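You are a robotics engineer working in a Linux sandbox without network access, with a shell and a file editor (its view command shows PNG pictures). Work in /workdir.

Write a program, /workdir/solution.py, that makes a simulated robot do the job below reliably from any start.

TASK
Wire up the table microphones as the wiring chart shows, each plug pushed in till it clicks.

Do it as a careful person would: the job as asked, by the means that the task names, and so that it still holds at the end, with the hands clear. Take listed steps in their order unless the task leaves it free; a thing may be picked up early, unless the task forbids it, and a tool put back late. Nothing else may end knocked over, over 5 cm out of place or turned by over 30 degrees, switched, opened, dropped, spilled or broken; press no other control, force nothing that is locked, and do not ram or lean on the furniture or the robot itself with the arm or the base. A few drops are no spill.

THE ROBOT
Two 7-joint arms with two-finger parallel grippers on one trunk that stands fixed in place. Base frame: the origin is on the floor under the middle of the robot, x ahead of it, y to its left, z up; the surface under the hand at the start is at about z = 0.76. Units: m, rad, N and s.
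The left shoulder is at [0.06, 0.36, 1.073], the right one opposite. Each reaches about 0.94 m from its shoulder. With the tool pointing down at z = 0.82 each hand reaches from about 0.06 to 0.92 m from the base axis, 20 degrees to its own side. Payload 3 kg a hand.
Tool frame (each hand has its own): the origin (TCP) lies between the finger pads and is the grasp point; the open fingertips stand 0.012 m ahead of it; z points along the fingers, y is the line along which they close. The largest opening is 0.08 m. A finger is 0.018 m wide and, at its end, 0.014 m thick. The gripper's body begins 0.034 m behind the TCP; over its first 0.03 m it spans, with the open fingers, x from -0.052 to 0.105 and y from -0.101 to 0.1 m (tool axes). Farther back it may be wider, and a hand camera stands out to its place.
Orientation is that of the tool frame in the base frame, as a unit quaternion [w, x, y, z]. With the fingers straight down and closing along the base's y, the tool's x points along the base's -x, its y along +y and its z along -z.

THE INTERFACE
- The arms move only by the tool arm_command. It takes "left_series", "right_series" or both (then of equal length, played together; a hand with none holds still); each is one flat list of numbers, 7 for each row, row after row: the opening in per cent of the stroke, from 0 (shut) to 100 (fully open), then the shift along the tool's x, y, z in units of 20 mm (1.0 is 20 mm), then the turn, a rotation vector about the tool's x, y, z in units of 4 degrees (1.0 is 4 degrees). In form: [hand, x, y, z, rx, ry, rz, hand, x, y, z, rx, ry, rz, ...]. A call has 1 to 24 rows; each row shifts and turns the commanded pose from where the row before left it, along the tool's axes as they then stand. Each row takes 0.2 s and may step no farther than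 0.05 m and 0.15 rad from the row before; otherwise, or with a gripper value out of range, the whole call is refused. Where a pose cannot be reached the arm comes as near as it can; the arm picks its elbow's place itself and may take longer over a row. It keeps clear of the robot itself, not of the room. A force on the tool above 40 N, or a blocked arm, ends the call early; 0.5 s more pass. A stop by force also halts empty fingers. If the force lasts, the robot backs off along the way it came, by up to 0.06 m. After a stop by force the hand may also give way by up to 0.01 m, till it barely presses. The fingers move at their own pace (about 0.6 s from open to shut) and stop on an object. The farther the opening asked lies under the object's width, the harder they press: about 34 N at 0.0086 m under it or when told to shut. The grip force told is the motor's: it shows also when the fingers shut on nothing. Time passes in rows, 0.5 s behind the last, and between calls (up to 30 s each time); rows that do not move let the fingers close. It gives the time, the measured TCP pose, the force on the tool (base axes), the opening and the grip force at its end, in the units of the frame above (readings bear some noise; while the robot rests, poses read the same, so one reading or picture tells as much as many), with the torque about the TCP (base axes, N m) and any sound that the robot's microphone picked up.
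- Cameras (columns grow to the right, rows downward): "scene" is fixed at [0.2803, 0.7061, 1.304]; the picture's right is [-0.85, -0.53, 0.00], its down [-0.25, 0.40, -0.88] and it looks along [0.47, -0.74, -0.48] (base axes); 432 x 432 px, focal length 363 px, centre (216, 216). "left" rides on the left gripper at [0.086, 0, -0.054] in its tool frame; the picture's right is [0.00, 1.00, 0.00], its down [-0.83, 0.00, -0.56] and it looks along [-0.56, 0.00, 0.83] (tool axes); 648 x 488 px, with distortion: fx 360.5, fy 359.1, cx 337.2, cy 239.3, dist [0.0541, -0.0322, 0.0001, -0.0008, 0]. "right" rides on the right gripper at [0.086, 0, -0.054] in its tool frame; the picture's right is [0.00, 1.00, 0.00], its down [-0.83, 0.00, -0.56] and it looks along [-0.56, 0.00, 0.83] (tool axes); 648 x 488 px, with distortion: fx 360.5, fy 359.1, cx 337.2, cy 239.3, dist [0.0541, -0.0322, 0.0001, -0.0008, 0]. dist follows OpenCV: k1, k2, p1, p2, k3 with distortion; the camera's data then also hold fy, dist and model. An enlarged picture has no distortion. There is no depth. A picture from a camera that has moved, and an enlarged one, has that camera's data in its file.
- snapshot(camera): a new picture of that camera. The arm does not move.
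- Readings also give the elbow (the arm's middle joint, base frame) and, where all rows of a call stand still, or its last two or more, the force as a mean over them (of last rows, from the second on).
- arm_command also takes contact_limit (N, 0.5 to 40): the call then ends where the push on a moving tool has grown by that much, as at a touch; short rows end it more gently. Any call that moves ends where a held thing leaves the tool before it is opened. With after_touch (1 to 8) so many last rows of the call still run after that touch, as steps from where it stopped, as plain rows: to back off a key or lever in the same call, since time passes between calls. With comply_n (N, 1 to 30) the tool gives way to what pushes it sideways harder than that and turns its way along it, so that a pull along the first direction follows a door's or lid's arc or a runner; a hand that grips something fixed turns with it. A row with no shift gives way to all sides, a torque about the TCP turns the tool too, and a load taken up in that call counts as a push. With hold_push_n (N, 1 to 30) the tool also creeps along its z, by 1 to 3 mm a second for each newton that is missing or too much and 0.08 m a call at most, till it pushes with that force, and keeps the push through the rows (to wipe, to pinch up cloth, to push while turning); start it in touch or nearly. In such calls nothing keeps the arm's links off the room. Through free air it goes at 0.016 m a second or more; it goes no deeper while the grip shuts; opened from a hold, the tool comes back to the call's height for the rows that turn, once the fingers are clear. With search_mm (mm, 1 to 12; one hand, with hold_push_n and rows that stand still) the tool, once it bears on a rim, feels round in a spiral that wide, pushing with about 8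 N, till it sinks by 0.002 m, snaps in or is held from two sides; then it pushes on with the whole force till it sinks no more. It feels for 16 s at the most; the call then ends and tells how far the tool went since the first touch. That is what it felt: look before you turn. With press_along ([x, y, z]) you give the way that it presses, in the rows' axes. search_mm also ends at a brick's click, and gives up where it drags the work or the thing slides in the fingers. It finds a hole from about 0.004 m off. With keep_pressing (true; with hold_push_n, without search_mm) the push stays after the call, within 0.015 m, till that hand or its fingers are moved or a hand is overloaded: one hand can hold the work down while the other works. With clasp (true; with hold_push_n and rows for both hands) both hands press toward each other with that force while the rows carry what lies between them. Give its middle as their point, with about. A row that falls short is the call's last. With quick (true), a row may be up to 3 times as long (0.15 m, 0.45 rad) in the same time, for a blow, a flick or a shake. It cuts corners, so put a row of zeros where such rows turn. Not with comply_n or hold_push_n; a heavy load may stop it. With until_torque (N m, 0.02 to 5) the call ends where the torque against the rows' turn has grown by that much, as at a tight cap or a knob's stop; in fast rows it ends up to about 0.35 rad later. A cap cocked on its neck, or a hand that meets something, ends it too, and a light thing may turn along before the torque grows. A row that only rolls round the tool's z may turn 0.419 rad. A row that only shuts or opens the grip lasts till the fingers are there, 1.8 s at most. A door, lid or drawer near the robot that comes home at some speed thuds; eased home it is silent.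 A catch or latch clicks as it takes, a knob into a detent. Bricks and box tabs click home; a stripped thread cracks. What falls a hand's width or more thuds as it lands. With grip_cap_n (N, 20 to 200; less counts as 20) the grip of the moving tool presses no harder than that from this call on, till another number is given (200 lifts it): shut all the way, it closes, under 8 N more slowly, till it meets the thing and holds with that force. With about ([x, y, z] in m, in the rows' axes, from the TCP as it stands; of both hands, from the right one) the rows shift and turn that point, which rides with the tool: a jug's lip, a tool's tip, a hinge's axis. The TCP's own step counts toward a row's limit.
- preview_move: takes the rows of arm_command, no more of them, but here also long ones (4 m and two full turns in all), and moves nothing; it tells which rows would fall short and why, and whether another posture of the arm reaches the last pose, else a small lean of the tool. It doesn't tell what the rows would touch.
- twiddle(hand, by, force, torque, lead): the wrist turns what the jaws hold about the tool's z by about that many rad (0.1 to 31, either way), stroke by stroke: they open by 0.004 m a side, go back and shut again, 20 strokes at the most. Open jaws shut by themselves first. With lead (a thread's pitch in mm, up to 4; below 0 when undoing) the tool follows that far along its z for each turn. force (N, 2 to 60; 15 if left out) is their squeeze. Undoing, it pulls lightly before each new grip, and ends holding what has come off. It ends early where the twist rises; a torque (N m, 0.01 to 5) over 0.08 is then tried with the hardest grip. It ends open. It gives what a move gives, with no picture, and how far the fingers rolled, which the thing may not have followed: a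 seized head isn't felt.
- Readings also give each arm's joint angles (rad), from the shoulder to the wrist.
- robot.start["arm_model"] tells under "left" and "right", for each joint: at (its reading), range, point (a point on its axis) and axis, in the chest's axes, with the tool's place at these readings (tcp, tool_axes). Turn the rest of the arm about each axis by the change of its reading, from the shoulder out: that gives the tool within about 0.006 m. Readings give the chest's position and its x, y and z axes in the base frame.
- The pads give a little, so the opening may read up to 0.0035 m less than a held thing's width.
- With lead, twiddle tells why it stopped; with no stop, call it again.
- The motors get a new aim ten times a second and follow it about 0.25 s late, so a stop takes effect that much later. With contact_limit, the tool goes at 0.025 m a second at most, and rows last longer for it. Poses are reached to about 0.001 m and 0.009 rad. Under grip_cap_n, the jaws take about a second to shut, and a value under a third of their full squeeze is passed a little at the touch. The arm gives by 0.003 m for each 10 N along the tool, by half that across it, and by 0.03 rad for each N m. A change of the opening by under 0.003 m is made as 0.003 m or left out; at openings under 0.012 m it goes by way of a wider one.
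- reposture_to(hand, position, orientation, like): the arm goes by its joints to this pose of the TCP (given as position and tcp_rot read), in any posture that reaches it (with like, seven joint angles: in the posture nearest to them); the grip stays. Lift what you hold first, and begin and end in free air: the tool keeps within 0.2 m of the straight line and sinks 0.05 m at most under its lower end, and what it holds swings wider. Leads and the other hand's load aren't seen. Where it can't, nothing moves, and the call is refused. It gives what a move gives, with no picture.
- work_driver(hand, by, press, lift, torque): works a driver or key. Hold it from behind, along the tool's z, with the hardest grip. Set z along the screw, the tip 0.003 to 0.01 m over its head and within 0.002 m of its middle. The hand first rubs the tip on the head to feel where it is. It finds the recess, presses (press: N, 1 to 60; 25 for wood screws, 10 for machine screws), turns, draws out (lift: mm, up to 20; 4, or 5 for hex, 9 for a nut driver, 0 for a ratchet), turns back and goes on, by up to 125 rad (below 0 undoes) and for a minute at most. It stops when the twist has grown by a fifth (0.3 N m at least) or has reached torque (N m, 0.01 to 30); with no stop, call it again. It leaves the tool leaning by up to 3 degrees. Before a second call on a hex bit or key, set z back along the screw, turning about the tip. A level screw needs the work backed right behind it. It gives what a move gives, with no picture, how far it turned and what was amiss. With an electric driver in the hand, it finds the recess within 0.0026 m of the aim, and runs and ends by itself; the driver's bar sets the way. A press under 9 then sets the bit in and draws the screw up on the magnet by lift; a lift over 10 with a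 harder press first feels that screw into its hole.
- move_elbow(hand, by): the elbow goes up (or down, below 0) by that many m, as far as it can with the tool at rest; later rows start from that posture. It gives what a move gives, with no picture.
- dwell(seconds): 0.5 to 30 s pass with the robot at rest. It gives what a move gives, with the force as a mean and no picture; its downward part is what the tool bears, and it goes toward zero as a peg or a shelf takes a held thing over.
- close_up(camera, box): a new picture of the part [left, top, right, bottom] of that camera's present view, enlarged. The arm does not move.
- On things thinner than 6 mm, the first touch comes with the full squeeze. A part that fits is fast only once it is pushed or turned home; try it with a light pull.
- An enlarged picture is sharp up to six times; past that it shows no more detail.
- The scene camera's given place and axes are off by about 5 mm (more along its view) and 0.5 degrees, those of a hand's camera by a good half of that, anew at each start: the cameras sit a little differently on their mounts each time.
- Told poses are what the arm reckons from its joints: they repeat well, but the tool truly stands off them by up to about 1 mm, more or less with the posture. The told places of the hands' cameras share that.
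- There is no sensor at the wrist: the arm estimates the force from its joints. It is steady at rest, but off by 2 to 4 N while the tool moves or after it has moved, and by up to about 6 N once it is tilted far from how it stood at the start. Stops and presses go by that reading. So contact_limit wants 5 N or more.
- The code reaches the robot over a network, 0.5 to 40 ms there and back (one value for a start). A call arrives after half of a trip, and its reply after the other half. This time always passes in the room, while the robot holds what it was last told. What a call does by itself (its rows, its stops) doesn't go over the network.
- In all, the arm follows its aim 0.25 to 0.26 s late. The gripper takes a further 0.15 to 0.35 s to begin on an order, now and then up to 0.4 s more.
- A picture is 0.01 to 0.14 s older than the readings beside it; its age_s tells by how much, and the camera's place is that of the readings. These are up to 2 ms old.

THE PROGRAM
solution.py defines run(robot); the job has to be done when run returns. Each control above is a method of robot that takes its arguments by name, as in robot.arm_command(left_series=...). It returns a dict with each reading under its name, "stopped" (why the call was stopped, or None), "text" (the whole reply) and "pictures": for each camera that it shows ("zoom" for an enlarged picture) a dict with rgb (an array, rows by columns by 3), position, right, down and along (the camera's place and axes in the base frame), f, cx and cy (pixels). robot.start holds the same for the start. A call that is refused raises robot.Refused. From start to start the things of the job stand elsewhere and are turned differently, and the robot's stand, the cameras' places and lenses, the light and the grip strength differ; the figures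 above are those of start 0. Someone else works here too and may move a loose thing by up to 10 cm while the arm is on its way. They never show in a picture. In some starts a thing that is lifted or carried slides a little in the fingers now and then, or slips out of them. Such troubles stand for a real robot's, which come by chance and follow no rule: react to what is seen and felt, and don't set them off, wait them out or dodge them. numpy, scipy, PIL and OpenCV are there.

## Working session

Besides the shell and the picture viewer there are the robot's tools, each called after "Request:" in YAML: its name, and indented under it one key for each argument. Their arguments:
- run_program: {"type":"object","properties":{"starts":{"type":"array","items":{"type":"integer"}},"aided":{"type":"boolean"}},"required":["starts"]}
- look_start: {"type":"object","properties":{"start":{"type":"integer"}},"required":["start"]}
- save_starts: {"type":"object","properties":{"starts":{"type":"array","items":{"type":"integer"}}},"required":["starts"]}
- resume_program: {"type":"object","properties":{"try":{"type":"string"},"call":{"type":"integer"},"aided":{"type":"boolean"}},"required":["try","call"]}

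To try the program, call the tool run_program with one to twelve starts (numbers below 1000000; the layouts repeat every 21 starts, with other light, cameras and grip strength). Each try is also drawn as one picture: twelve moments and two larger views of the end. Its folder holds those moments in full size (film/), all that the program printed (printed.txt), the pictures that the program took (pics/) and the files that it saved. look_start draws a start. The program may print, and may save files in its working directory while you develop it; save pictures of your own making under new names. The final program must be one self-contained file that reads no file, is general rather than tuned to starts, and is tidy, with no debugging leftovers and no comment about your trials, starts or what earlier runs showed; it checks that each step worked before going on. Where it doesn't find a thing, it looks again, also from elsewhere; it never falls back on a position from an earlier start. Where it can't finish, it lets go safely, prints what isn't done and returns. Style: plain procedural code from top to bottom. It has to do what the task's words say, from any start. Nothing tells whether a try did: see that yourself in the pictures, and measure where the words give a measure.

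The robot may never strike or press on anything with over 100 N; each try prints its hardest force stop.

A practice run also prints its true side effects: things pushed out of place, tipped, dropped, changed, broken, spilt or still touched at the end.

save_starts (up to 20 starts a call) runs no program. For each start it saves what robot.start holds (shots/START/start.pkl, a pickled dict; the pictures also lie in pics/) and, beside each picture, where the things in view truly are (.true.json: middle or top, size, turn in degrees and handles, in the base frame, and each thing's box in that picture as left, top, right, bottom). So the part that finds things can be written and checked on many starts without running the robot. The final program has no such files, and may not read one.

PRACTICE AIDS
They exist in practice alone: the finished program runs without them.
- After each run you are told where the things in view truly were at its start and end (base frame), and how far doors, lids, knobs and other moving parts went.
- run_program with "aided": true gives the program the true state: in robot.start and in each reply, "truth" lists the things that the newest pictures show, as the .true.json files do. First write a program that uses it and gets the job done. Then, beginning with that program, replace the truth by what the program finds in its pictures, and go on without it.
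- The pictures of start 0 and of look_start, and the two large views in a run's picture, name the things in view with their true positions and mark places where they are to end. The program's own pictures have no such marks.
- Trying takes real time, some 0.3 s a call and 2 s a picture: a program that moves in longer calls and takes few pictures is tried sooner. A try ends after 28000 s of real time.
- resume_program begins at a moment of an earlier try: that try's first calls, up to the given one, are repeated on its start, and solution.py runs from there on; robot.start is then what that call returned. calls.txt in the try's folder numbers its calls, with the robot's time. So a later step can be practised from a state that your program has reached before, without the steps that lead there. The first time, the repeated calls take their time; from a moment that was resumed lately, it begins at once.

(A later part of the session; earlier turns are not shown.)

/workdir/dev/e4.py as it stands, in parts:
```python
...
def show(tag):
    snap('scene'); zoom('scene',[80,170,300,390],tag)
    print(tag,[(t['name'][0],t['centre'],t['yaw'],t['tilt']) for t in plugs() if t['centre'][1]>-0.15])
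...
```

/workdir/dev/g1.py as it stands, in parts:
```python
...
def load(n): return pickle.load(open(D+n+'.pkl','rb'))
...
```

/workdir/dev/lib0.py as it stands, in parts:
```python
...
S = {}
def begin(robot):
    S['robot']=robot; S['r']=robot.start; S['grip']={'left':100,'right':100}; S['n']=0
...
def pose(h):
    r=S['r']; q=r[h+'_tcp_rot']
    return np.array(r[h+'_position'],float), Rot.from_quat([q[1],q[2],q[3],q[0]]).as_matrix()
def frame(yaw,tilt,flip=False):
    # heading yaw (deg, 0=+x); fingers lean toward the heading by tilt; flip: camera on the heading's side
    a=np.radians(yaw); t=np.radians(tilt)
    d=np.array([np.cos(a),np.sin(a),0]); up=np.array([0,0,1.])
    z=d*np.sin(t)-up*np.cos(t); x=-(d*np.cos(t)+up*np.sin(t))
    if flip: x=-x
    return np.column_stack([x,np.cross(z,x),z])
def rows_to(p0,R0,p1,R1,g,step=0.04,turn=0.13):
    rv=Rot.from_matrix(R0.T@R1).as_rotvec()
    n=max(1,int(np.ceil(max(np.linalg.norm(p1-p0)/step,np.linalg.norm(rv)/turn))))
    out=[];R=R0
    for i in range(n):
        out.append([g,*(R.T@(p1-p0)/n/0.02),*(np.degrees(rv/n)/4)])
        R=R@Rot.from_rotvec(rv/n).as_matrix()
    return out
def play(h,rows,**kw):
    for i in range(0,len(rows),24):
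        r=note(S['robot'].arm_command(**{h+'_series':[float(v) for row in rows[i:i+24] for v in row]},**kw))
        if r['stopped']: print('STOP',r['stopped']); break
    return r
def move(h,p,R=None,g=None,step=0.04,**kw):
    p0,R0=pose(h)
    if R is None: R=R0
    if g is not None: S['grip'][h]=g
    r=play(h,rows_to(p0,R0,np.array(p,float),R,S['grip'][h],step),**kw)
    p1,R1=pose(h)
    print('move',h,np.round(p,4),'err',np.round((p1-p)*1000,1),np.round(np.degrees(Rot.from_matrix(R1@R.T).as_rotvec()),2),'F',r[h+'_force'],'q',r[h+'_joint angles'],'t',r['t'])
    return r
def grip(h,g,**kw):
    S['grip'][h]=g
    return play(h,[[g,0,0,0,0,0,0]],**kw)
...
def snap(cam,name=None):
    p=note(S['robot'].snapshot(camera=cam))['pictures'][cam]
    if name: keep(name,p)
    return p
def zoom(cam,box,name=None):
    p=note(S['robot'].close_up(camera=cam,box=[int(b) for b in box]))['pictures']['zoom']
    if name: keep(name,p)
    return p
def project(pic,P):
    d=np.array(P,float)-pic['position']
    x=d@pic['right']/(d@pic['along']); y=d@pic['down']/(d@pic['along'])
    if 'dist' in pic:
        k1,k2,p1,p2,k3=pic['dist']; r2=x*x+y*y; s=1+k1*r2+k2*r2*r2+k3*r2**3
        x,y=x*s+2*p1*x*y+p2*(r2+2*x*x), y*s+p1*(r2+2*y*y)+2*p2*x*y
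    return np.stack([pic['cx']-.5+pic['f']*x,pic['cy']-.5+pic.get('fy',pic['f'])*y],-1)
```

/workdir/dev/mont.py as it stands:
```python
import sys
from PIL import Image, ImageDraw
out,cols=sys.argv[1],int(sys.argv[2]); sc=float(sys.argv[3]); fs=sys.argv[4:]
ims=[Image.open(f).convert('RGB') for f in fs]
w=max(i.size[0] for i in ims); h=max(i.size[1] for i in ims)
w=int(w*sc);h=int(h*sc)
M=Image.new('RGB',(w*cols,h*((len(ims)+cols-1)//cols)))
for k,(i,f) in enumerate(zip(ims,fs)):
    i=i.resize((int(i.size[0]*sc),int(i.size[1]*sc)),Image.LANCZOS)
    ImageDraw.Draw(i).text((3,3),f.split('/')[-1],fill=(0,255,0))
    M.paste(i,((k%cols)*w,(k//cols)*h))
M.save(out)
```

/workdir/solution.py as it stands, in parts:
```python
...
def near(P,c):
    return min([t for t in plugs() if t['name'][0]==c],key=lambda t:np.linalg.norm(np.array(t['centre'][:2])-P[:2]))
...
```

Request:
run_program:
  starts: [0]
  aided: true

```text
start 0: the program ran to its end; ended at 18 s after 28 calls; force stops 0; side effects: mic lead2 b is still touched; picture: runs/007_start0/film.png
truly, at the start (base frame, m): red audio lead middle [0.609, 0.162, 0.763]; red audio plug middle [0.624, 0.326, 0.766], turned -5.0 degrees; red audio plug middle [0.594, -0.002, 0.766], turned 175.0 degrees; white usb lead middle [0.705, 0.183, 0.763]; white usb plug middle [0.761, 0.335, 0.766], turned -20.0 degrees; white usb plug middle [0.648, 0.031, 0.766], turned 160.0 degrees; blue network lead middle [0.733, 0.087, 0.763]; blue network plug middle [0.767, 0.246, 0.766], turned -4.0 degrees; blue network plug middle [0.691, -0.07, 0.766], turned 170.0 degrees; blue network lead middle [0.701, -0.482, 0.763]; blue network plug middle [0.725, -0.319, 0.766], turned -9.0 degrees; blue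 network plug middle [0.677, -0.645, 0.766], turned 171.0 degrees; blue network lead middle [0.609, -0.4, 0.763]; blue network plug middle [0.582, -0.238, 0.766], turned 9.0 degrees; blue network plug middle [0.635, -0.563, 0.766], turned -171.0 degrees; blue network lead middle [0.671, -0.33, 0.763]
truly, at the end (base frame, m): red audio lead middle [0.609, 0.162, 0.763]; red audio plug middle [0.624, 0.326, 0.766], turned -5.0 degrees; red audio plug middle [0.594, -0.002, 0.766], turned 175.0 degrees; white usb lead middle [0.68, 0.207, 0.768]; white usb plug middle [0.746, 0.329, 0.766], turned -54.0 degrees; white usb plug middle [0.755, 0.122, 0.782], turned -90.0 degrees; blue network lead middle [0.733, 0.087, 0.763]; blue network plug middle [0.767, 0.246, 0.766], turned -4.0 degrees; blue network plug middle [0.691, -0.07, 0.766], turned 170.0 degrees; blue network lead middle [0.701, -0.482, 0.763]; blue network plug middle [0.725, -0.319, 0.766], turned -9.0 degrees; blue network plug middle [0.677, -0.645, 0.766], turned 171.0 degrees; blue network lead middle [0.609, -0.4, 0.763]; blue network plug middle [0.582, -0.238, 0.766], turned 9.0 degrees; blue network plug middle [0.635, -0.563, 0.766], turned -171.0 degrees; blue network lead middle [0.671, -0.33, 0.763]
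'r', [0.624, 0.326, 0.766], -5.0, 90), ('r', [0.594, -0.002, 0.766], 175.0, 90), ('w', [0.746, 0.329, 0.766], -54.0, 90), ('w', [0.747, 0.122, 0.782], -91.0, 90), ('b', [0.767, 0.246, 0.766], -4.0, 90), ('b', [0.691, -0.07, 0.766], 170.0, 90)]
0 t: 13.3
left_position: [0.7372, 0.1222, 0.7909]
left_tcp_rot: [0.259, -0.002, 0.966, 0.0]
left_force: [-0.6, -0.2, 0.8]
left_ft_torque: [-0.08, -0.14, 0.03]
left_opening: 0.0152
left_grasp_force: 33.8
left_joint angles: [0.927, 0.967, -0.541, 1.738, 0.942, 0.138, -0.216]
left_elbow: [0.274, 0.145, 1.1939]
right_position: [0.5459, -0.2195, 1.1109]
right_tcp_rot: [0.0, 0.0, 1.0, 0.0]
right_force: [-0.1, -1.1, -0.2]
right_ft_torque: [0.12, -0.05, -0.07]
right_opening: 0.08
right_grasp_force: 0.0
right_joint angles: [0.187, -0.154, 0.089, 2.142, 0.016, 1.154, 0.271]
right_elbow: [0.0908, -0.347, 1.398]
left joints allow a turn about the tool's z of: [4.887, -2.443]
chest position: [-0.0001, 0.0, 1.073]
chest axes: [[1.0, 0.0, 0.0], [0.0, 1.0, 0.0], [0.0, 0.0, 1.0]] [0.7372, 0.1222, 0.7909] [-0.6, -0.2, 0.8] 0.0152 []
1  [0.7386, 0.1222, 0.7908] [-0.2, 0.2, 0.7] 0.0152 []
2  [0.7412, 0.1227, 0.7903] [0.0, -1.3, 0.3] 0.0152 []
3  [0.7425, 0.1223, 0.7906] [-0.1, -1.1, 0.1] 0.0152 []
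4  [0.7432, 0.1223, 0.7909] [-5.2, -0.6, 1.4] 0.0152 []
5  [0.7432, 0.1223, 0.791] [-12.6, 0.4, 2.8] 0.0152 []
6  [0.7432, 0.1223, 0.7911] [-17.3, 1.7, 3.7] 0.0152 []
7  [0.7433, 0.1222, 0.7912] [-23.6, 2.4, 4.9] 0.0152 []
t: 18.3
left_position: [0.7433, 0.1222, 0.7912]
left_tcp_rot: [0.255, -0.003, 0.967, 0.001]
left_force: [-23.6, 2.4, 4.9]
left_ft_torque: [0.02, -0.08, 0.15]
left_opening: 0.0152
left_grasp_force: 34.5
left_joint angles: [0.925, 0.984, -0.559, 1.71, 0.925, 0.169, -0.194]
left_elbow: [0.2769, 0.1449, 1.1899]
right_position: [0.5453, -0.2194, 1.1112]
right_tcp_rot: [0.0, 0.0, 1.0, 0.0]
right_force: [0.0, -1.1, -0.3]
right_ft_torque: [0.11, -0.03, -0.06]
right_opening: 0.08
right_grasp_force: 0.0
right_joint angles: [0.187, -0.154, 0.089, 2.142, 0.016, 1.154, 0.271]
right_elbow: [0.0908, -0.347, 1.398]
left joints allow a turn about the tool's z of: [4.887, -2.443]
chest position: [-0.0004, 0.0002, 1.0729]
chest axes: [[1.0, 0.0, 0.0006], [0.0, 1.0, -0.0001], [-0.0006, 0.0001, 1.0]]
s3 [('r', [0.624, 0.326, 0.766], -5.0, 90), ('r', [0.594, -0.002, 0.766], 175.0, 90), ('w', [0.746, 0.329, 0.766], -54.0, 90), ('w', [0.755, 0.122, 0.782], -90.0, 90), ('b', [0.767, 0.246, 0.766], -4.0, 90), ('b', [0.691, -0.07, 0.766], 170.0, 90)]
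```

```bash
cd /workdir; cd runs/007_start0; grep -vE "^(right|left|chest)" printed.txt | cut -c1-420; python3 ../../dev/mont.py ../../v/a.png 3 0.9 held0.png held1.png held2.png held2z.png held3.png s0.png s1.png s2.png s3.png
```

```text
move left [0.6518 0.0413 0.8359] err [-0.1  0.5  0.1] [-0.21  0.13 -0.1 ] F [-0.2, -0.9, -0.4] q [0.143, 0.721, 0.293, 1.717, 0.487, 0.78, -1.916] t 3.8
move left [0.6518 0.0413 0.7759] err [0.4 0.2 0.4] [ 0.15 -0.33  0.01] F [-0.6, 0.1, -0.1] q [0.171, 0.838, 0.271, 1.679, 0.51, 0.702, -1.967] t 5.1
grip 0.0152 34.3 [0.6522, 0.0414, 0.7754] [0.2, -0.2, -0.4]
s0 [('r', [0.624, 0.326, 0.766], -5.0, 90), ('r', [0.594, -0.002, 0.766], 175.0, 90), ('w', [0.761, 0.335, 0.766], -20.0, 90), ('w', [0.649, 0.03, 0.767], 159.0, 90), ('b', [0.767, 0.246, 0.766], -4.0, 90), ('b', [0.691, -0.07, 0.766], 170.0, 90)]
move left [0.6522 0.0414 0.8254] err [0.  0.5 0. ] [-0.06  0.09 -0.02] F [0.7, 0.9, -1.8] q [0.161, 0.737, 0.276, 1.717, 0.497, 0.759, -1.927] t 7.2
move left [0.68  0.122 0.83 ] err [ 0.  -0.7  1. ] [ 0.08 -0.27  0.14] F [0.0, -1.4, -0.3] q [1.044, 0.773, -0.571, 1.99, 0.935, 0.07, -0.222] t 10.7
s1 [('r', [0.624, 0.326, 0.766], -5.0, 90), ('r', [0.594, -0.002, 0.766], 175.0, 90), ('w', [0.746, 0.329, 0.766], -54.0, 90), ('w', [0.692, 0.121, 0.822], -91.0, 90), ('b', [0.767, 0.246, 0.766], -4.0, 90), ('b', [0.691, -0.07, 0.766], 170.0, 90)]
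move left [0.735  0.122  0.7911] err [ 0.  -0.2 -0.3] [ 0.31  0.2  -0.27] F [-0.7, -1.2, -0.4] q [0.93, 0.963, -0.543, 1.744, 0.939, 0.141, -0.222] t 11.7
move left [0.735  0.122  0.7911] err [ 0.1  0.3 -0.2] [-0.06 -0.02  0.22] F [0.1, -0.1, 1.2] q [0.929, 0.962, -0.538, 1.745, 0.946, 0.133, -0.22] t 12.4
s2 [('r', [0.624, 0.326, 0.766], -5.0, 90), ('r', [0.594, -0.002, 0.766], 175.0, 90), ('w', [0.746, 0.329, 0.766], -54.0, 90), ('w', [0.747, 0.122, 0.782], -91.0, 90), ('b', [0.767, 0.246, 0.766], -4.0, 90), ('b', [0.691, -0.07, 0.766], 170.0, 90)]
0 t: 13.3
1  [0.7386, 0.1222, 0.7908] [-0.2, 0.2, 0.7] 0.0152 []
2  [0.7412, 0.1227, 0.7903] [0.0, -1.3, 0.3] 0.0152 []
3  [0.7425, 0.1223, 0.7906] [-0.1, -1.1, 0.1] 0.0152 []
4  [0.7432, 0.1223, 0.7909] [-5.2, -0.6, 1.4] 0.0152 []
5  [0.7432, 0.1223, 0.791] [-12.6, 0.4, 2.8] 0.0152 []
6  [0.7432, 0.1223, 0.7911] [-17.3, 1.7, 3.7] 0.0152 []
7  [0.7433, 0.1222, 0.7912] [-23.6, 2.4, 4.9] 0.0152 []
t: 18.3
s3 [('r', [0.624, 0.326, 0.766], -5.0, 90), ('r', [0.594, -0.002, 0.766], 175.0, 90), ('w', [0.746, 0.329, 0.766], -54.0, 90), ('w', [0.755, 0.122, 0.782], -90.0, 90), ('b', [0.767, 0.246, 0.766], -4.0, 90), ('b', [0.691, -0.07, 0.766], 170.0, 90)]
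```

View /workdir/v/a.png

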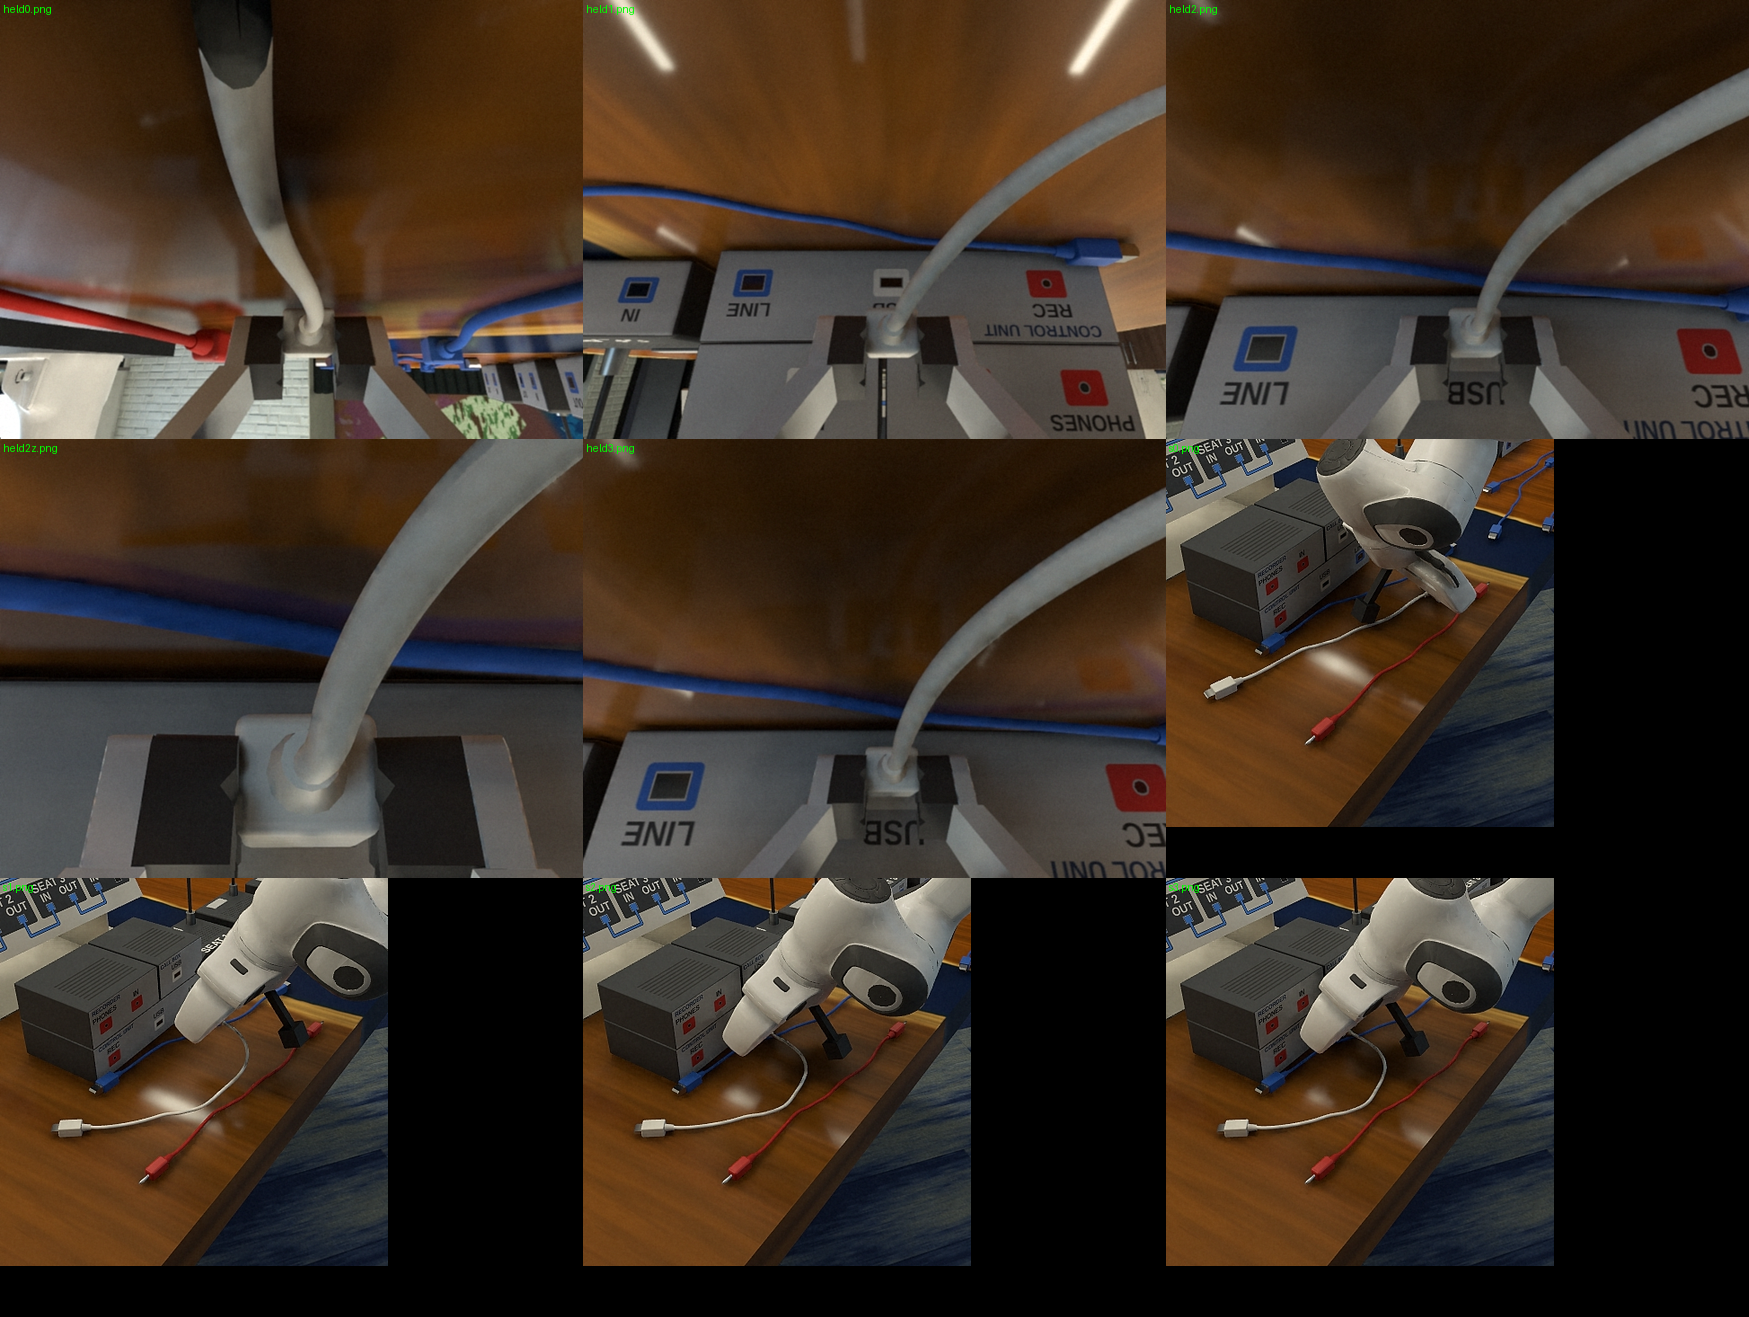

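```bash
cd /workdir; cat runs/007_start0/calls.txt | tr '\n' ';'; python3 - <<'E'
s=open('dev/e4.py').read()
s=s[:s.index('def run')]
open('dev/e4lib.py','w').write(s)
E
cat > dev/e5.py <<'E'
def step(h,d,n=1,**kw):
    p,R=pose(h)
    return play(h,[[S['grip'][h],*(R.T@np.array(d)/0.02/n),0,0,0]]*n,**kw)
def run(robot):
    begin(robot); S['grip']['left']=0
    step('left',[0,0.002,0])
    for i in range(16):
        r=step('left',[0.002,0,0])
        extra=[l for l in r['text'].split('\n') if not l.startswith(('left','right','chest','t:'))]
        print(i,r['left_position'],r['left_force'],r['left_opening'],extra)
        if r['left_force'][0]<-28: break
    print(list(r.keys()))
    snap('left','held3'); show('s3')
    grip('left',40)
    step('left',[-0.01,0,0.05],3)
    snap('left','rel'); show('s4')
E
cat dev/lib0.py dev/e4lib.py dev/e5.py > solution.py
```

```text
1 3.8 s arm_command;2 5.1 s arm_command;3 6.2 s arm_command;4 6.2 s snapshot;5 6.2 s snapshot;6 6.2 s close_up;7 7.2 s arm_command;8 10.7 s arm_command;9 10.7 s snapshot;10 10.8 s snapshot;11 10.8 s close_up;12 11.7 s arm_command;13 12.4 s arm_command;14 12.4 s snapshot;15 12.5 s close_up;16 12.5 s snapshot;17 12.5 s close_up;18 13.3 s arm_command;19 14.0 s arm_command;20 14.7 s arm_command;21 15.4 s arm_command;22 16.1 s arm_command;23 16.9 s arm_command;24 17.6 s arm_command;25 18.3 s arm_command;26 18.3 s snapshot;27 18.3 s snapshot;28 18.4 s close_up;
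```

Request:
resume_program:
  try: "007_start0"
  call: 13
  aided: true

```text
start 0: the program ran to its end; ended at 26 s after 23 calls; force stops 0; side effects: none; picture: runs/008_start0/film.png
truly, at the start (base frame, m): red audio lead middle [0.609, 0.162, 0.763]; red audio plug middle [0.624, 0.326, 0.766], turned -5.0 degrees; red audio plug middle [0.594, -0.002, 0.766], turned 175.0 degrees; white usb lead middle [0.705, 0.183, 0.763]; white usb plug middle [0.761, 0.335, 0.766], turned -20.0 degrees; white usb plug middle [0.648, 0.031, 0.766], turned 160.0 degrees; blue network lead middle [0.733, 0.087, 0.763]; blue network plug middle [0.767, 0.246, 0.766], turned -4.0 degrees; blue network plug middle [0.691, -0.07, 0.766], turned 170.0 degrees; blue network lead middle [0.701, -0.482, 0.763]; blue network plug middle [0.725, -0.319, 0.766], turned -9.0 degrees; blue network plug middle [0.677, -0.645, 0.766], turned 171.0 degrees; blue network lead middle [0.609, -0.4, 0.763]; blue network plug middle [0.582, -0.238, 0.766], turned 9.0 degrees; blue network plug middle [0.635, -0.563, 0.766], turned -171.0 degrees; blue network lead middle [0.671, -0.33, 0.763]
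truly, at the end (base frame, m): red audio lead middle [0.609, 0.162, 0.763]; red audio plug middle [0.624, 0.326, 0.766], turned -5.0 degrees; red audio plug middle [0.594, -0.002, 0.766], turned 175.0 degrees; white usb lead middle [0.684, 0.206, 0.767]; white usb plug middle [0.746, 0.329, 0.766], turned -55.0 degrees; white usb plug middle [0.763, 0.123, 0.783], turned -90.0 degrees; blue network lead middle [0.733, 0.087, 0.763]; blue network plug middle [0.767, 0.246, 0.766], turned -4.0 degrees; blue network plug middle [0.691, -0.07, 0.766], turned 170.0 degrees; blue network lead middle [0.701, -0.482, 0.763]; blue network plug middle [0.725, -0.319, 0.766], turned -9.0 degrees; blue network plug middle [0.677, -0.645, 0.766], turned 171.0 degrees; blue network lead middle [0.609, -0.4, 0.763]; blue network plug middle [0.582, -0.238, 0.766], turned 9.0 degrees; blue network plug middle [0.635, -0.563, 0.766], turned -171.0 degrees; blue network lead middle [0.671, -0.33, 0.763]
0 [0.7372, 0.1242, 0.7908] [-0.8, -0.7, 0.2] 0.0152 []
1 [0.7386, 0.1238, 0.7906] [-0.2, 0.0, 0.0] 0.0152 []
2 [0.7407, 0.1237, 0.7905] [-1.3, -1.1, 0.3] 0.0152 []
3 [0.7431, 0.1246, 0.7907] [-1.1, -1.0, 0.0] 0.0152 []
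4 [0.744, 0.124, 0.7909] [-3.3, -0.2, 3.0] 0.0152 []
5 [0.7453, 0.1238, 0.7911] [-5.1, -0.3, 1.1] 0.0152 []
6 [0.7459, 0.1238, 0.7911] [-9.8, 0.0, 1.7] 0.0152 []
7 [0.7465, 0.1236, 0.7909] [-14.5, 1.3, 4.8] 0.0152 []
8 [0.7475, 0.1234, 0.7911] [-17.7, 0.7, 3.2] 0.0152 []
9 [0.748, 0.1233, 0.791] [-21.0, 0.7, 3.9] 0.0152 []
10 [0.7504, 0.1231, 0.7907] [-22.1, 1.0, 5.9] 0.0152 []
11 [0.7513, 0.1231, 0.7909] [-24.4, 1.9, 4.9] 0.0152 ['heard: snap']
12 [0.7518, 0.1231, 0.7911] [-27.0, 3.1, 5.4] 0.0152 []
13 [0.7521, 0.1229, 0.7911] [-34.9, 3.8, 7.4] 0.0152 []
['stopped', 'text', 't', 'left_position', 'left_tcp_rot', 'left_force', 'left_ft_torque', 'left_opening', 'left_grasp_force', 'left_joint angles', 'left_elbow', 'right_position', 'right_tcp_rot', 'right_force', 'right_ft_torque', 'right_opening', 'right_grasp_force', 'right_joint angles', 'right_elbow', "left joints allow a turn about the tool's z of", 'chest position', 'chest axes', 'truth', 'pictures']
s3 [('r', [0.624, 0.326, 0.766], -5.0, 90), ('r', [0.594, -0.002, 0.766], 175.0, 90), ('w', [0.746, 0.329, 0.766], -55.0, 90), ('w', [0.763, 0.123, 0.783], -90.0, 94), ('b', [0.767, 0.246, 0.766], -4.0, 90), ('b', [0.691, -0.07, 0.766], 170.0, 90)]
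s4 [('r', [0.624, 0.326, 0.766], -5.0, 90), ('r', [0.594, -0.002, 0.766], 175.0, 90), ('w', [0.746, 0.329, 0.766], -55.0, 90), ('w', [0.763, 0.123, 0.783], -90.0, 94), ('b', [0.767, 0.246, 0.766], -4.0, 90), ('b', [0.691, -0.07, 0.766], 170.0, 90)]
```

```bash
cd /workdir; cat > dev/lib1.py <<'E'
C={}
def cinit(h): C[h]=pose(h)
def cmove(h,p=None,R=None,g=None,step=0.04,n=None,quiet=True,**kw):
    p0,R0=C[h]
    p=p0 if p is None else np.array(p,float); R=R0 if R is None else R
    if g is not None: S['grip'][h]=g
    r=play(h,rows_to(p0,R0,p,R,S['grip'][h],step),**kw)
    C[h]=pose(h) if r['stopped'] else (p,R)
    return r
def extra(r): return [l for l in r['text'].split('\n') if not l.startswith(('left','right','chest','t:'))]
def tp(c,P): 
    t=near(np.array(P),c); return t['centre'],t['yaw'],t['tilt']
E
cat > dev/e6.py <<'E'
def run(robot):
    begin(robot); S['grip']['left']=0; cinit('left')
    for dy,dz in [(y,0) for y in (-2,-1.5,-1,-0.5,0,0.5,1,1.5,2,2.5)]+[(0,z) for z in (-2.5,-2,-1.5,-1,-.5,.5,1,1.5)]:
        P=np.array([0.739,0.123+dy/1000,0.7908+dz/1000])
        cmove('left',P-[0.002,0,0]); r0=cmove('left',P+[0.003,0,0],step=0.002)
        r=cmove('left',P+[0.009,0,0],step=0.002)
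        print(dy,dz,r0['left_position'],r['left_position'],r['left_force'],extra(r))
        cmove('left',P-[0.002,0,0],step=0.003)
    snap('left'); print(tp('w',[0.75,0.12]))
E
cat dev/lib0.py dev/e4lib.py dev/lib1.py dev/e6.py > solution.py
```

```text
(no output)
```

Request:
resume_program:
  try: "007_start0"
  call: 13
  aided: true

```text
start 0: the program ran to its end; ended at 93 s after 73 calls; force stops 0; side effects: mic lead2 b is still touched; picture: runs/009_start0/film.png
truly, at the start (base frame, m): red audio lead middle [0.609, 0.162, 0.763]; red audio plug middle [0.624, 0.326, 0.766], turned -5.0 degrees; red audio plug middle [0.594, -0.002, 0.766], turned 175.0 degrees; white usb lead middle [0.705, 0.183, 0.763]; white usb plug middle [0.761, 0.335, 0.766], turned -20.0 degrees; white usb plug middle [0.648, 0.031, 0.766], turned 160.0 degrees; blue network lead middle [0.733, 0.087, 0.763]; blue network plug middle [0.767, 0.246, 0.766], turned -4.0 degrees; blue network plug middle [0.691, -0.07, 0.766], turned 170.0 degrees; blue network lead middle [0.701, -0.482, 0.763]; blue network plug middle [0.725, -0.319, 0.766], turned -9.0 degrees; blue network plug middle [0.677, -0.645, 0.766], turned 171.0 degrees; blue network lead middle [0.609, -0.4, 0.763]; blue network plug middle [0.582, -0.238, 0.766], turned 9.0 degrees; blue network plug middle [0.635, -0.563, 0.766], turned -171.0 degrees; blue network lead middle [0.671, -0.33, 0.763]
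truly, at the end (base frame, m): red audio lead middle [0.609, 0.162, 0.763]; red audio plug middle [0.624, 0.326, 0.766], turned -5.0 degrees; red audio plug middle [0.594, -0.002, 0.766], turned 175.0 degrees; white usb lead middle [0.676, 0.208, 0.767]; white usb plug middle [0.746, 0.329, 0.766], turned -55.0 degrees; white usb plug middle [0.746, 0.123, 0.782], turned -90.0 degrees; blue network lead middle [0.733, 0.087, 0.763]; blue network plug middle [0.767, 0.246, 0.766], turned -4.0 degrees; blue network plug middle [0.691, -0.07, 0.766], turned 170.0 degrees; blue network lead middle [0.701, -0.482, 0.763]; blue network plug middle [0.725, -0.319, 0.766], turned -9.0 degrees; blue network plug middle [0.677, -0.645, 0.766], turned 171.0 degrees; blue network lead middle [0.609, -0.4, 0.763]; blue network plug middle [0.582, -0.238, 0.766], turned 9.0 degrees; blue network plug middle [0.635, -0.563, 0.766], turned -171.0 degrees; blue network lead middle [0.671, -0.33, 0.763]
-2 0 [0.7412, 0.1211, 0.7907] [0.7431, 0.1206, 0.7909] [-15.4, 1.1, 3.7] []
-1.5 0 [0.741, 0.1215, 0.7904] [0.7433, 0.1213, 0.791] [-16.3, 1.1, 3.6] []
-1 0 [0.7412, 0.1223, 0.7902] [0.7433, 0.1216, 0.7909] [-16.1, 0.9, 2.6] []
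-0.5 0 [0.7405, 0.1225, 0.7901] [0.7431, 0.1219, 0.7901] [-14.4, -0.3, 3.1] []
0 0 [0.7407, 0.1231, 0.79] [0.743, 0.1236, 0.7899] [-12.6, 0.3, 4.1] []
0.5 0 [0.7404, 0.1237, 0.7899] [0.7431, 0.1233, 0.7899] [-12.1, 1.3, 3.7] []
1 0 [0.7401, 0.1238, 0.7903] [0.7431, 0.1235, 0.7901] [-12.4, 0.5, 2.6] []
1.5 0 [0.7398, 0.1247, 0.7897] [0.7431, 0.1241, 0.7895] [-11.7, -0.7, 2.4] []
2 0 [0.7402, 0.1247, 0.7894] [0.7431, 0.1247, 0.79] [-11.8, 1.7, 2.8] []
2.5 0 [0.7404, 0.1255, 0.7896] [0.743, 0.1251, 0.7894] [-10.5, 0.2, 2.4] []
0 -2.5 [0.7399, 0.1232, 0.7868] [0.7432, 0.1227, 0.7868] [-8.3, 0.5, 1.5] []
0 -2 [0.7397, 0.1228, 0.7875] [0.7432, 0.1225, 0.7873] [-7.9, 1.5, 1.8] []
0 -1.5 [0.7395, 0.1229, 0.7877] [0.7432, 0.1224, 0.7874] [-8.4, -0.2, 0.4] []
0 -1 [0.7397, 0.1228, 0.7879] [0.743, 0.1228, 0.7881] [-9.1, 0.0, 1.4] []
0 -0.5 [0.7391, 0.1225, 0.7884] [0.7434, 0.1228, 0.7887] [-8.0, 0.6, 1.9] []
0 0.5 [0.7391, 0.1231, 0.7896] [0.7434, 0.1225, 0.7893] [-8.6, 0.2, 1.7] []
0 1 [0.7388, 0.1234, 0.7896] [0.7434, 0.1229, 0.7898] [-4.9, -0.9, 1.3] []
0 1.5 [0.7386, 0.1226, 0.7901] [0.7437, 0.1231, 0.7905] [-5.2, -0.5, 2.3] []
([0.746, 0.123, 0.782], -90.0, 91)
```

```bash
cd /workdir; cat > dev/e7.py <<'E'
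def run(robot):
    begin(robot); S['grip']['left']=0; cinit('left')
    P=np.array([0.742,0.1205,0.7895])
    cmove('left',P)
    R=C['left'][1]
    r=play('left',[[0,0,0,0,0,0,0]]*5,hold_push_n=25,search_mm=4,press_along=list(R.T@[1,0,0]))
    print(r['text'])
    snap('left'); print(tp('w',[0.75,0.12]))
E
cat dev/lib0.py dev/e4lib.py dev/lib1.py dev/e7.py > solution.py
```

```text
(no output)
```

Request:
resume_program:
  try: "007_start0"
  call: 13
  aided: true

```text
start 0: the program ran to its end; ended at 23 s after 3 calls; force stops 1, the hardest at 40 N; side effects: mic lead2 b is still touched; picture: runs/010_start0/film.png
truly, at the start (base frame, m): red audio lead middle [0.609, 0.162, 0.763]; red audio plug middle [0.624, 0.326, 0.766], turned -5.0 degrees; red audio plug middle [0.594, -0.002, 0.766], turned 175.0 degrees; white usb lead middle [0.705, 0.183, 0.763]; white usb plug middle [0.761, 0.335, 0.766], turned -20.0 degrees; white usb plug middle [0.648, 0.031, 0.766], turned 160.0 degrees; blue network lead middle [0.733, 0.087, 0.763]; blue network plug middle [0.767, 0.246, 0.766], turned -4.0 degrees; blue network plug middle [0.691, -0.07, 0.766], turned 170.0 degrees; blue network lead middle [0.701, -0.482, 0.763]; blue network plug middle [0.725, -0.319, 0.766], turned -9.0 degrees; blue network plug middle [0.677, -0.645, 0.766], turned 171.0 degrees; blue network lead middle [0.609, -0.4, 0.763]; blue network plug middle [0.582, -0.238, 0.766], turned 9.0 degrees; blue network plug middle [0.635, -0.563, 0.766], turned -171.0 degrees; blue network lead middle [0.671, -0.33, 0.763]
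truly, at the end (base frame, m): red audio lead middle [0.609, 0.162, 0.763]; red audio plug middle [0.624, 0.326, 0.766], turned -5.0 degrees; red audio plug middle [0.594, -0.002, 0.766], turned 175.0 degrees; white usb lead middle [0.685, 0.206, 0.767]; white usb plug middle [0.746, 0.329, 0.766], turned -54.0 degrees; white usb plug middle [0.765, 0.123, 0.783], turned -90.0 degrees; blue network lead middle [0.733, 0.087, 0.763]; blue network plug middle [0.767, 0.246, 0.766], turned -4.0 degrees; blue network plug middle [0.691, -0.07, 0.766], turned 170.0 degrees; blue network lead middle [0.701, -0.482, 0.763]; blue network plug middle [0.725, -0.319, 0.766], turned -9.0 degrees; blue network plug middle [0.677, -0.645, 0.766], turned 171.0 degrees; blue network lead middle [0.609, -0.4, 0.763]; blue network plug middle [0.582, -0.238, 0.766], turned 9.0 degrees; blue network plug middle [0.635, -0.563, 0.766], turned -171.0 degrees; blue network lead middle [0.671, -0.33, 0.763]
STOP stopped in row 5 (left hand): the force on the tool passed its limit at 40 N (the readings are from after the stop); the commanded pose is now the measured one
t: 22.5
left_position: [0.7542, 0.1235, 0.7916]
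left_tcp_rot: [0.243, -0.004, 0.97, 0.002]
left_force: [-3.0, -1.4, 1.4]
left_mean force: [-10.41, -0.11, 1.46]
left_ft_torque: [0.04, -0.37, -0.06]
left_opening: 0.0152
left_grasp_force: 34.3
left_joint angles: [0.909, 1.0, -0.572, 1.669, 0.885, 0.223, -0.157]
left_elbow: [0.2819, 0.1479, 1.1849]
right_position: [0.5459, -0.2195, 1.1109]
right_tcp_rot: [0.0, 0.0, 1.0, 0.0]
right_force: [0.3, -0.9, 0.8]
right_mean force: [0.48, -1.62, 0.26]
right_ft_torque: [0.01, -0.05, -0.05]
right_opening: 0.08
right_grasp_force: 0.0
right_joint angles: [0.187, -0.154, 0.089, 2.142, 0.016, 1.154, 0.271]
right_elbow: [0.0908, -0.347, 1.398]
left joints allow a turn about the tool's z of: [4.887, -2.443]
the left tool went since the first touch: [0.0112, 0.003, 0.0018]
chest position: [-0.0001, 0.0, 1.073]
chest axes: [[1.0, 0.0, 0.0001], [0.0, 1.0, 0.0001], [-0.0001, -0.0001, 1.0]]
heard: snap
stops so far: 1, the hardest at 40 N
stopped in row 5 (left hand): the force on the tool passed its limit at 40 N (the readings are from after the stop); the commanded pose is now the measured one
([0.765, 0.123, 0.783], -90.0, 93)
```

```bash
cd /workdir; cat > dev/ortho.py <<'E'
import sys; sys.path.insert(0,'dev')
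from lib0 import *
def ortho(pics,z=0.763,res=0.003,x0=0.40,x1=1.2,y0=-1.0,y1=0.9):
    X,Y=np.meshgrid(np.arange(x1,x0,-res),np.arange(y1,y0,-res),indexing='ij')
    P=np.dstack([X,Y,np.full_like(X,z)])
    out=np.zeros(X.shape+(3,),np.uint8); best=np.full(X.shape,1e9)
    for p in pics:
        d=P-p['position']; dep=d@p['along']
        m=project(p,P).astype(np.float32); H,W=p['rgb'].shape[:2]
        r2=((d@p['right'])**2+(d@p['down'])**2)/dep**2
        ok=(dep>0)&(m[...,0]>0)&(m[...,0]<W-1)&(m[...,1]>0)&(m[...,1]<(H-1 if W==432 else 350))&(r2<1.5)
        cost=np.linalg.norm(d,axis=2)*(2 if W==432 else 1)
        u=ok&(cost<best); best[u]=cost[u]
        out[u]=cv2.remap(p['rgb'],m[...,0],m[...,1],cv2.INTER_LINEAR)[u]
    for x in np.arange(0.4,1.21,0.1):
        for y in np.arange(-1,0.91,0.1):
            cv2.circle(out,(int((y1-y)/res),int((x1-x)/res)),1 if abs(y)>.01 else 2,(0,255,0),-1)
    return out
if __name__=='__main__':
    ims=[ortho(list(pickle.load(open(f'shots/{i}/start.pkl','rb'))['pictures'].values())) for i in (0,1,2,4,6,7,8,11,12,15,16,17)]
    cv2.imwrite('v/a.png',np.vstack([np.hstack(ims[i:i+3]) for i in range(0,12,3)])[:,:,::-1])
E
python3 dev/ortho.py
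```

```text
(no output)
```

View /workdir/v/a.png

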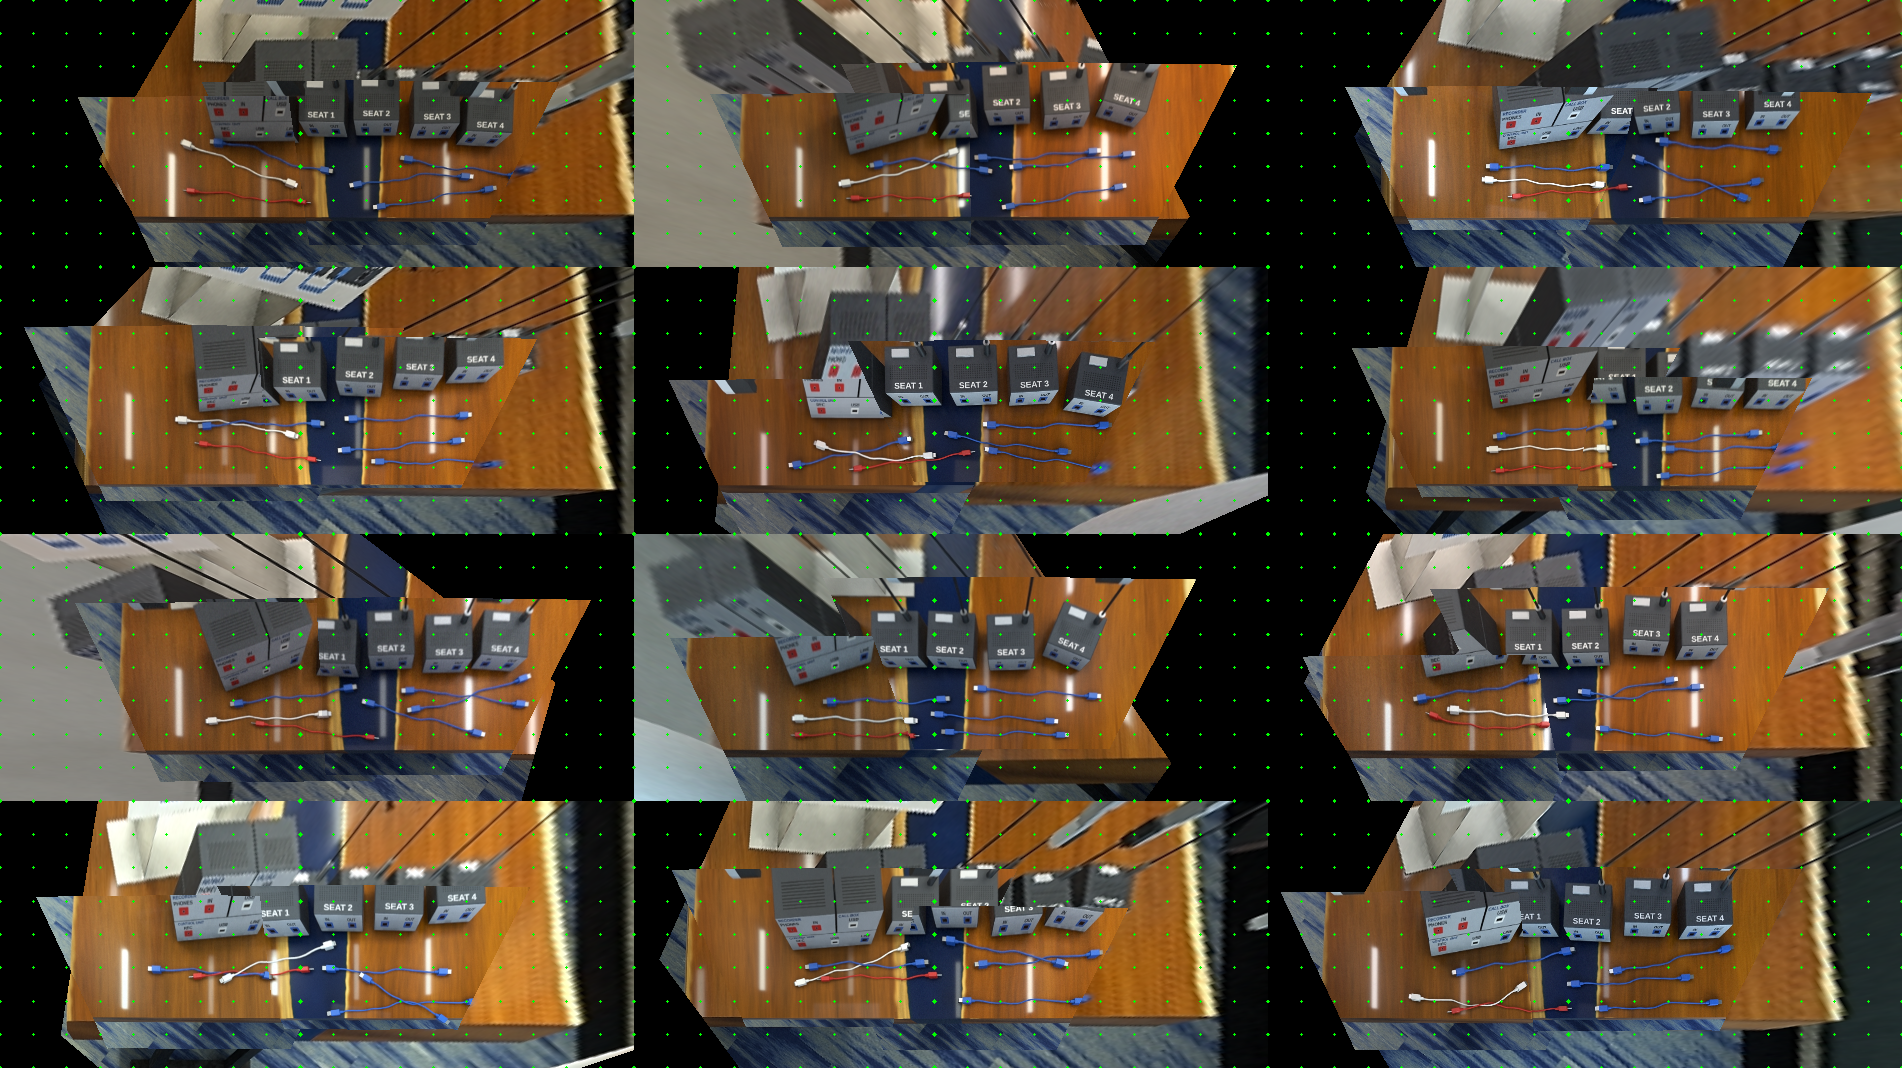

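```bash
cd /workdir; cat > dev/charts.py <<'E'
import cv2,numpy as np,pickle
ref=cv2.imread('shots/5/pics/000_scene.png'); 
ref=cv2.resize(ref,None,fx=3,fy=3,interpolation=cv2.INTER_CUBIC)
quad=np.float32([[-22,136],[128,121],[176,228],[28,272]])*3
m=np.zeros(ref.shape[:2],np.uint8); cv2.fillPoly(m,[quad.astype(int)],255)
H0=cv2.getPerspectiveTransform(quad,np.float32([[0,0],[360,0],[360,270],[0,270]])+10)
s=cv2.AffineFeature_create(cv2.SIFT_create()); k0,d0=s.detectAndCompute(ref,m)
out=[]
for i in range(20):
    im=cv2.resize(cv2.imread(f'shots/{i}/pics/000_scene.png'),None,fx=3,fy=3,interpolation=cv2.INTER_CUBIC)
    k,d=cv2.SIFT_create().detectAndCompute(im,None)
    mm=cv2.BFMatcher().match(d,d0); mm=sorted(mm,key=lambda a:a.distance)[:150]
    H,inl=cv2.findHomography(np.float32([k[a.queryIdx].pt for a in mm]),np.float32([k0[a.trainIdx].pt for a in mm]),cv2.RANSAC,4)
    w=cv2.warpPerspective(im,H0@H,(380,290)); cv2.putText(w,str(i),(3,20),0,.7,(0,255,0),2); out.append(w)
cv2.imwrite('v/a.png',np.vstack([np.hstack(out[i:i+5]) for i in range(0,20,5)]))
E
timeout 500 python3 dev/charts.py
cat > dev/e8.py <<'E'
def run(robot):
    begin(robot)
    move('left',[0.62,0.40,0.95],frame(0,-30))
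    snap('left','open'); zoom('left',[100,330,260,450],'openL'); zoom('left',[430,330,590,450],'openR')
    r=grip('left',40); print(r['left_opening']); snap('left','mid'); zoom('left',[210,310,470,470],'midz')
    r=grip('left',0); print(r['left_opening']); snap('left','shut'); zoom('left',[260,330,420,450],'shutz')
    grip('left',100)
    # plugs from straight above and from the side
    for n,P in (('w',[0.761,0.335,0.766]),('r',[0.624,0.326,0.766]),('b',[0.691,-0.07,0.766])):
        for k,tilt in enumerate((-34,)):
            R=frame(0,tilt); cam=np.array(P)+[0,0,0.2]
            if n=='w': cam+=[0,0,0.03]
            move('left',cam-R@[0.086,0,-0.054],R); pic=snap('left',f'top_{n}'); u,v=project(pic,P)
            zoom('left',[u-72,v-54,u+72,v+54],f'top_{n}z')
    for n,P in (('b',[0.582,-0.238,0.766]),):
        R=frame(9,25); move('right',[0.60,-0.238,0.9],R); move('right',[0.54,-0.245,0.80],R); pic=snap('right',f'side_{n}'); u,v=project(pic,P)
        zoom('right',[u-100,v-75,u+100,v+75],f'side_{n}z')
E
cat dev/lib0.py dev/e8.py > solution.py
```

```text
(no output)
```

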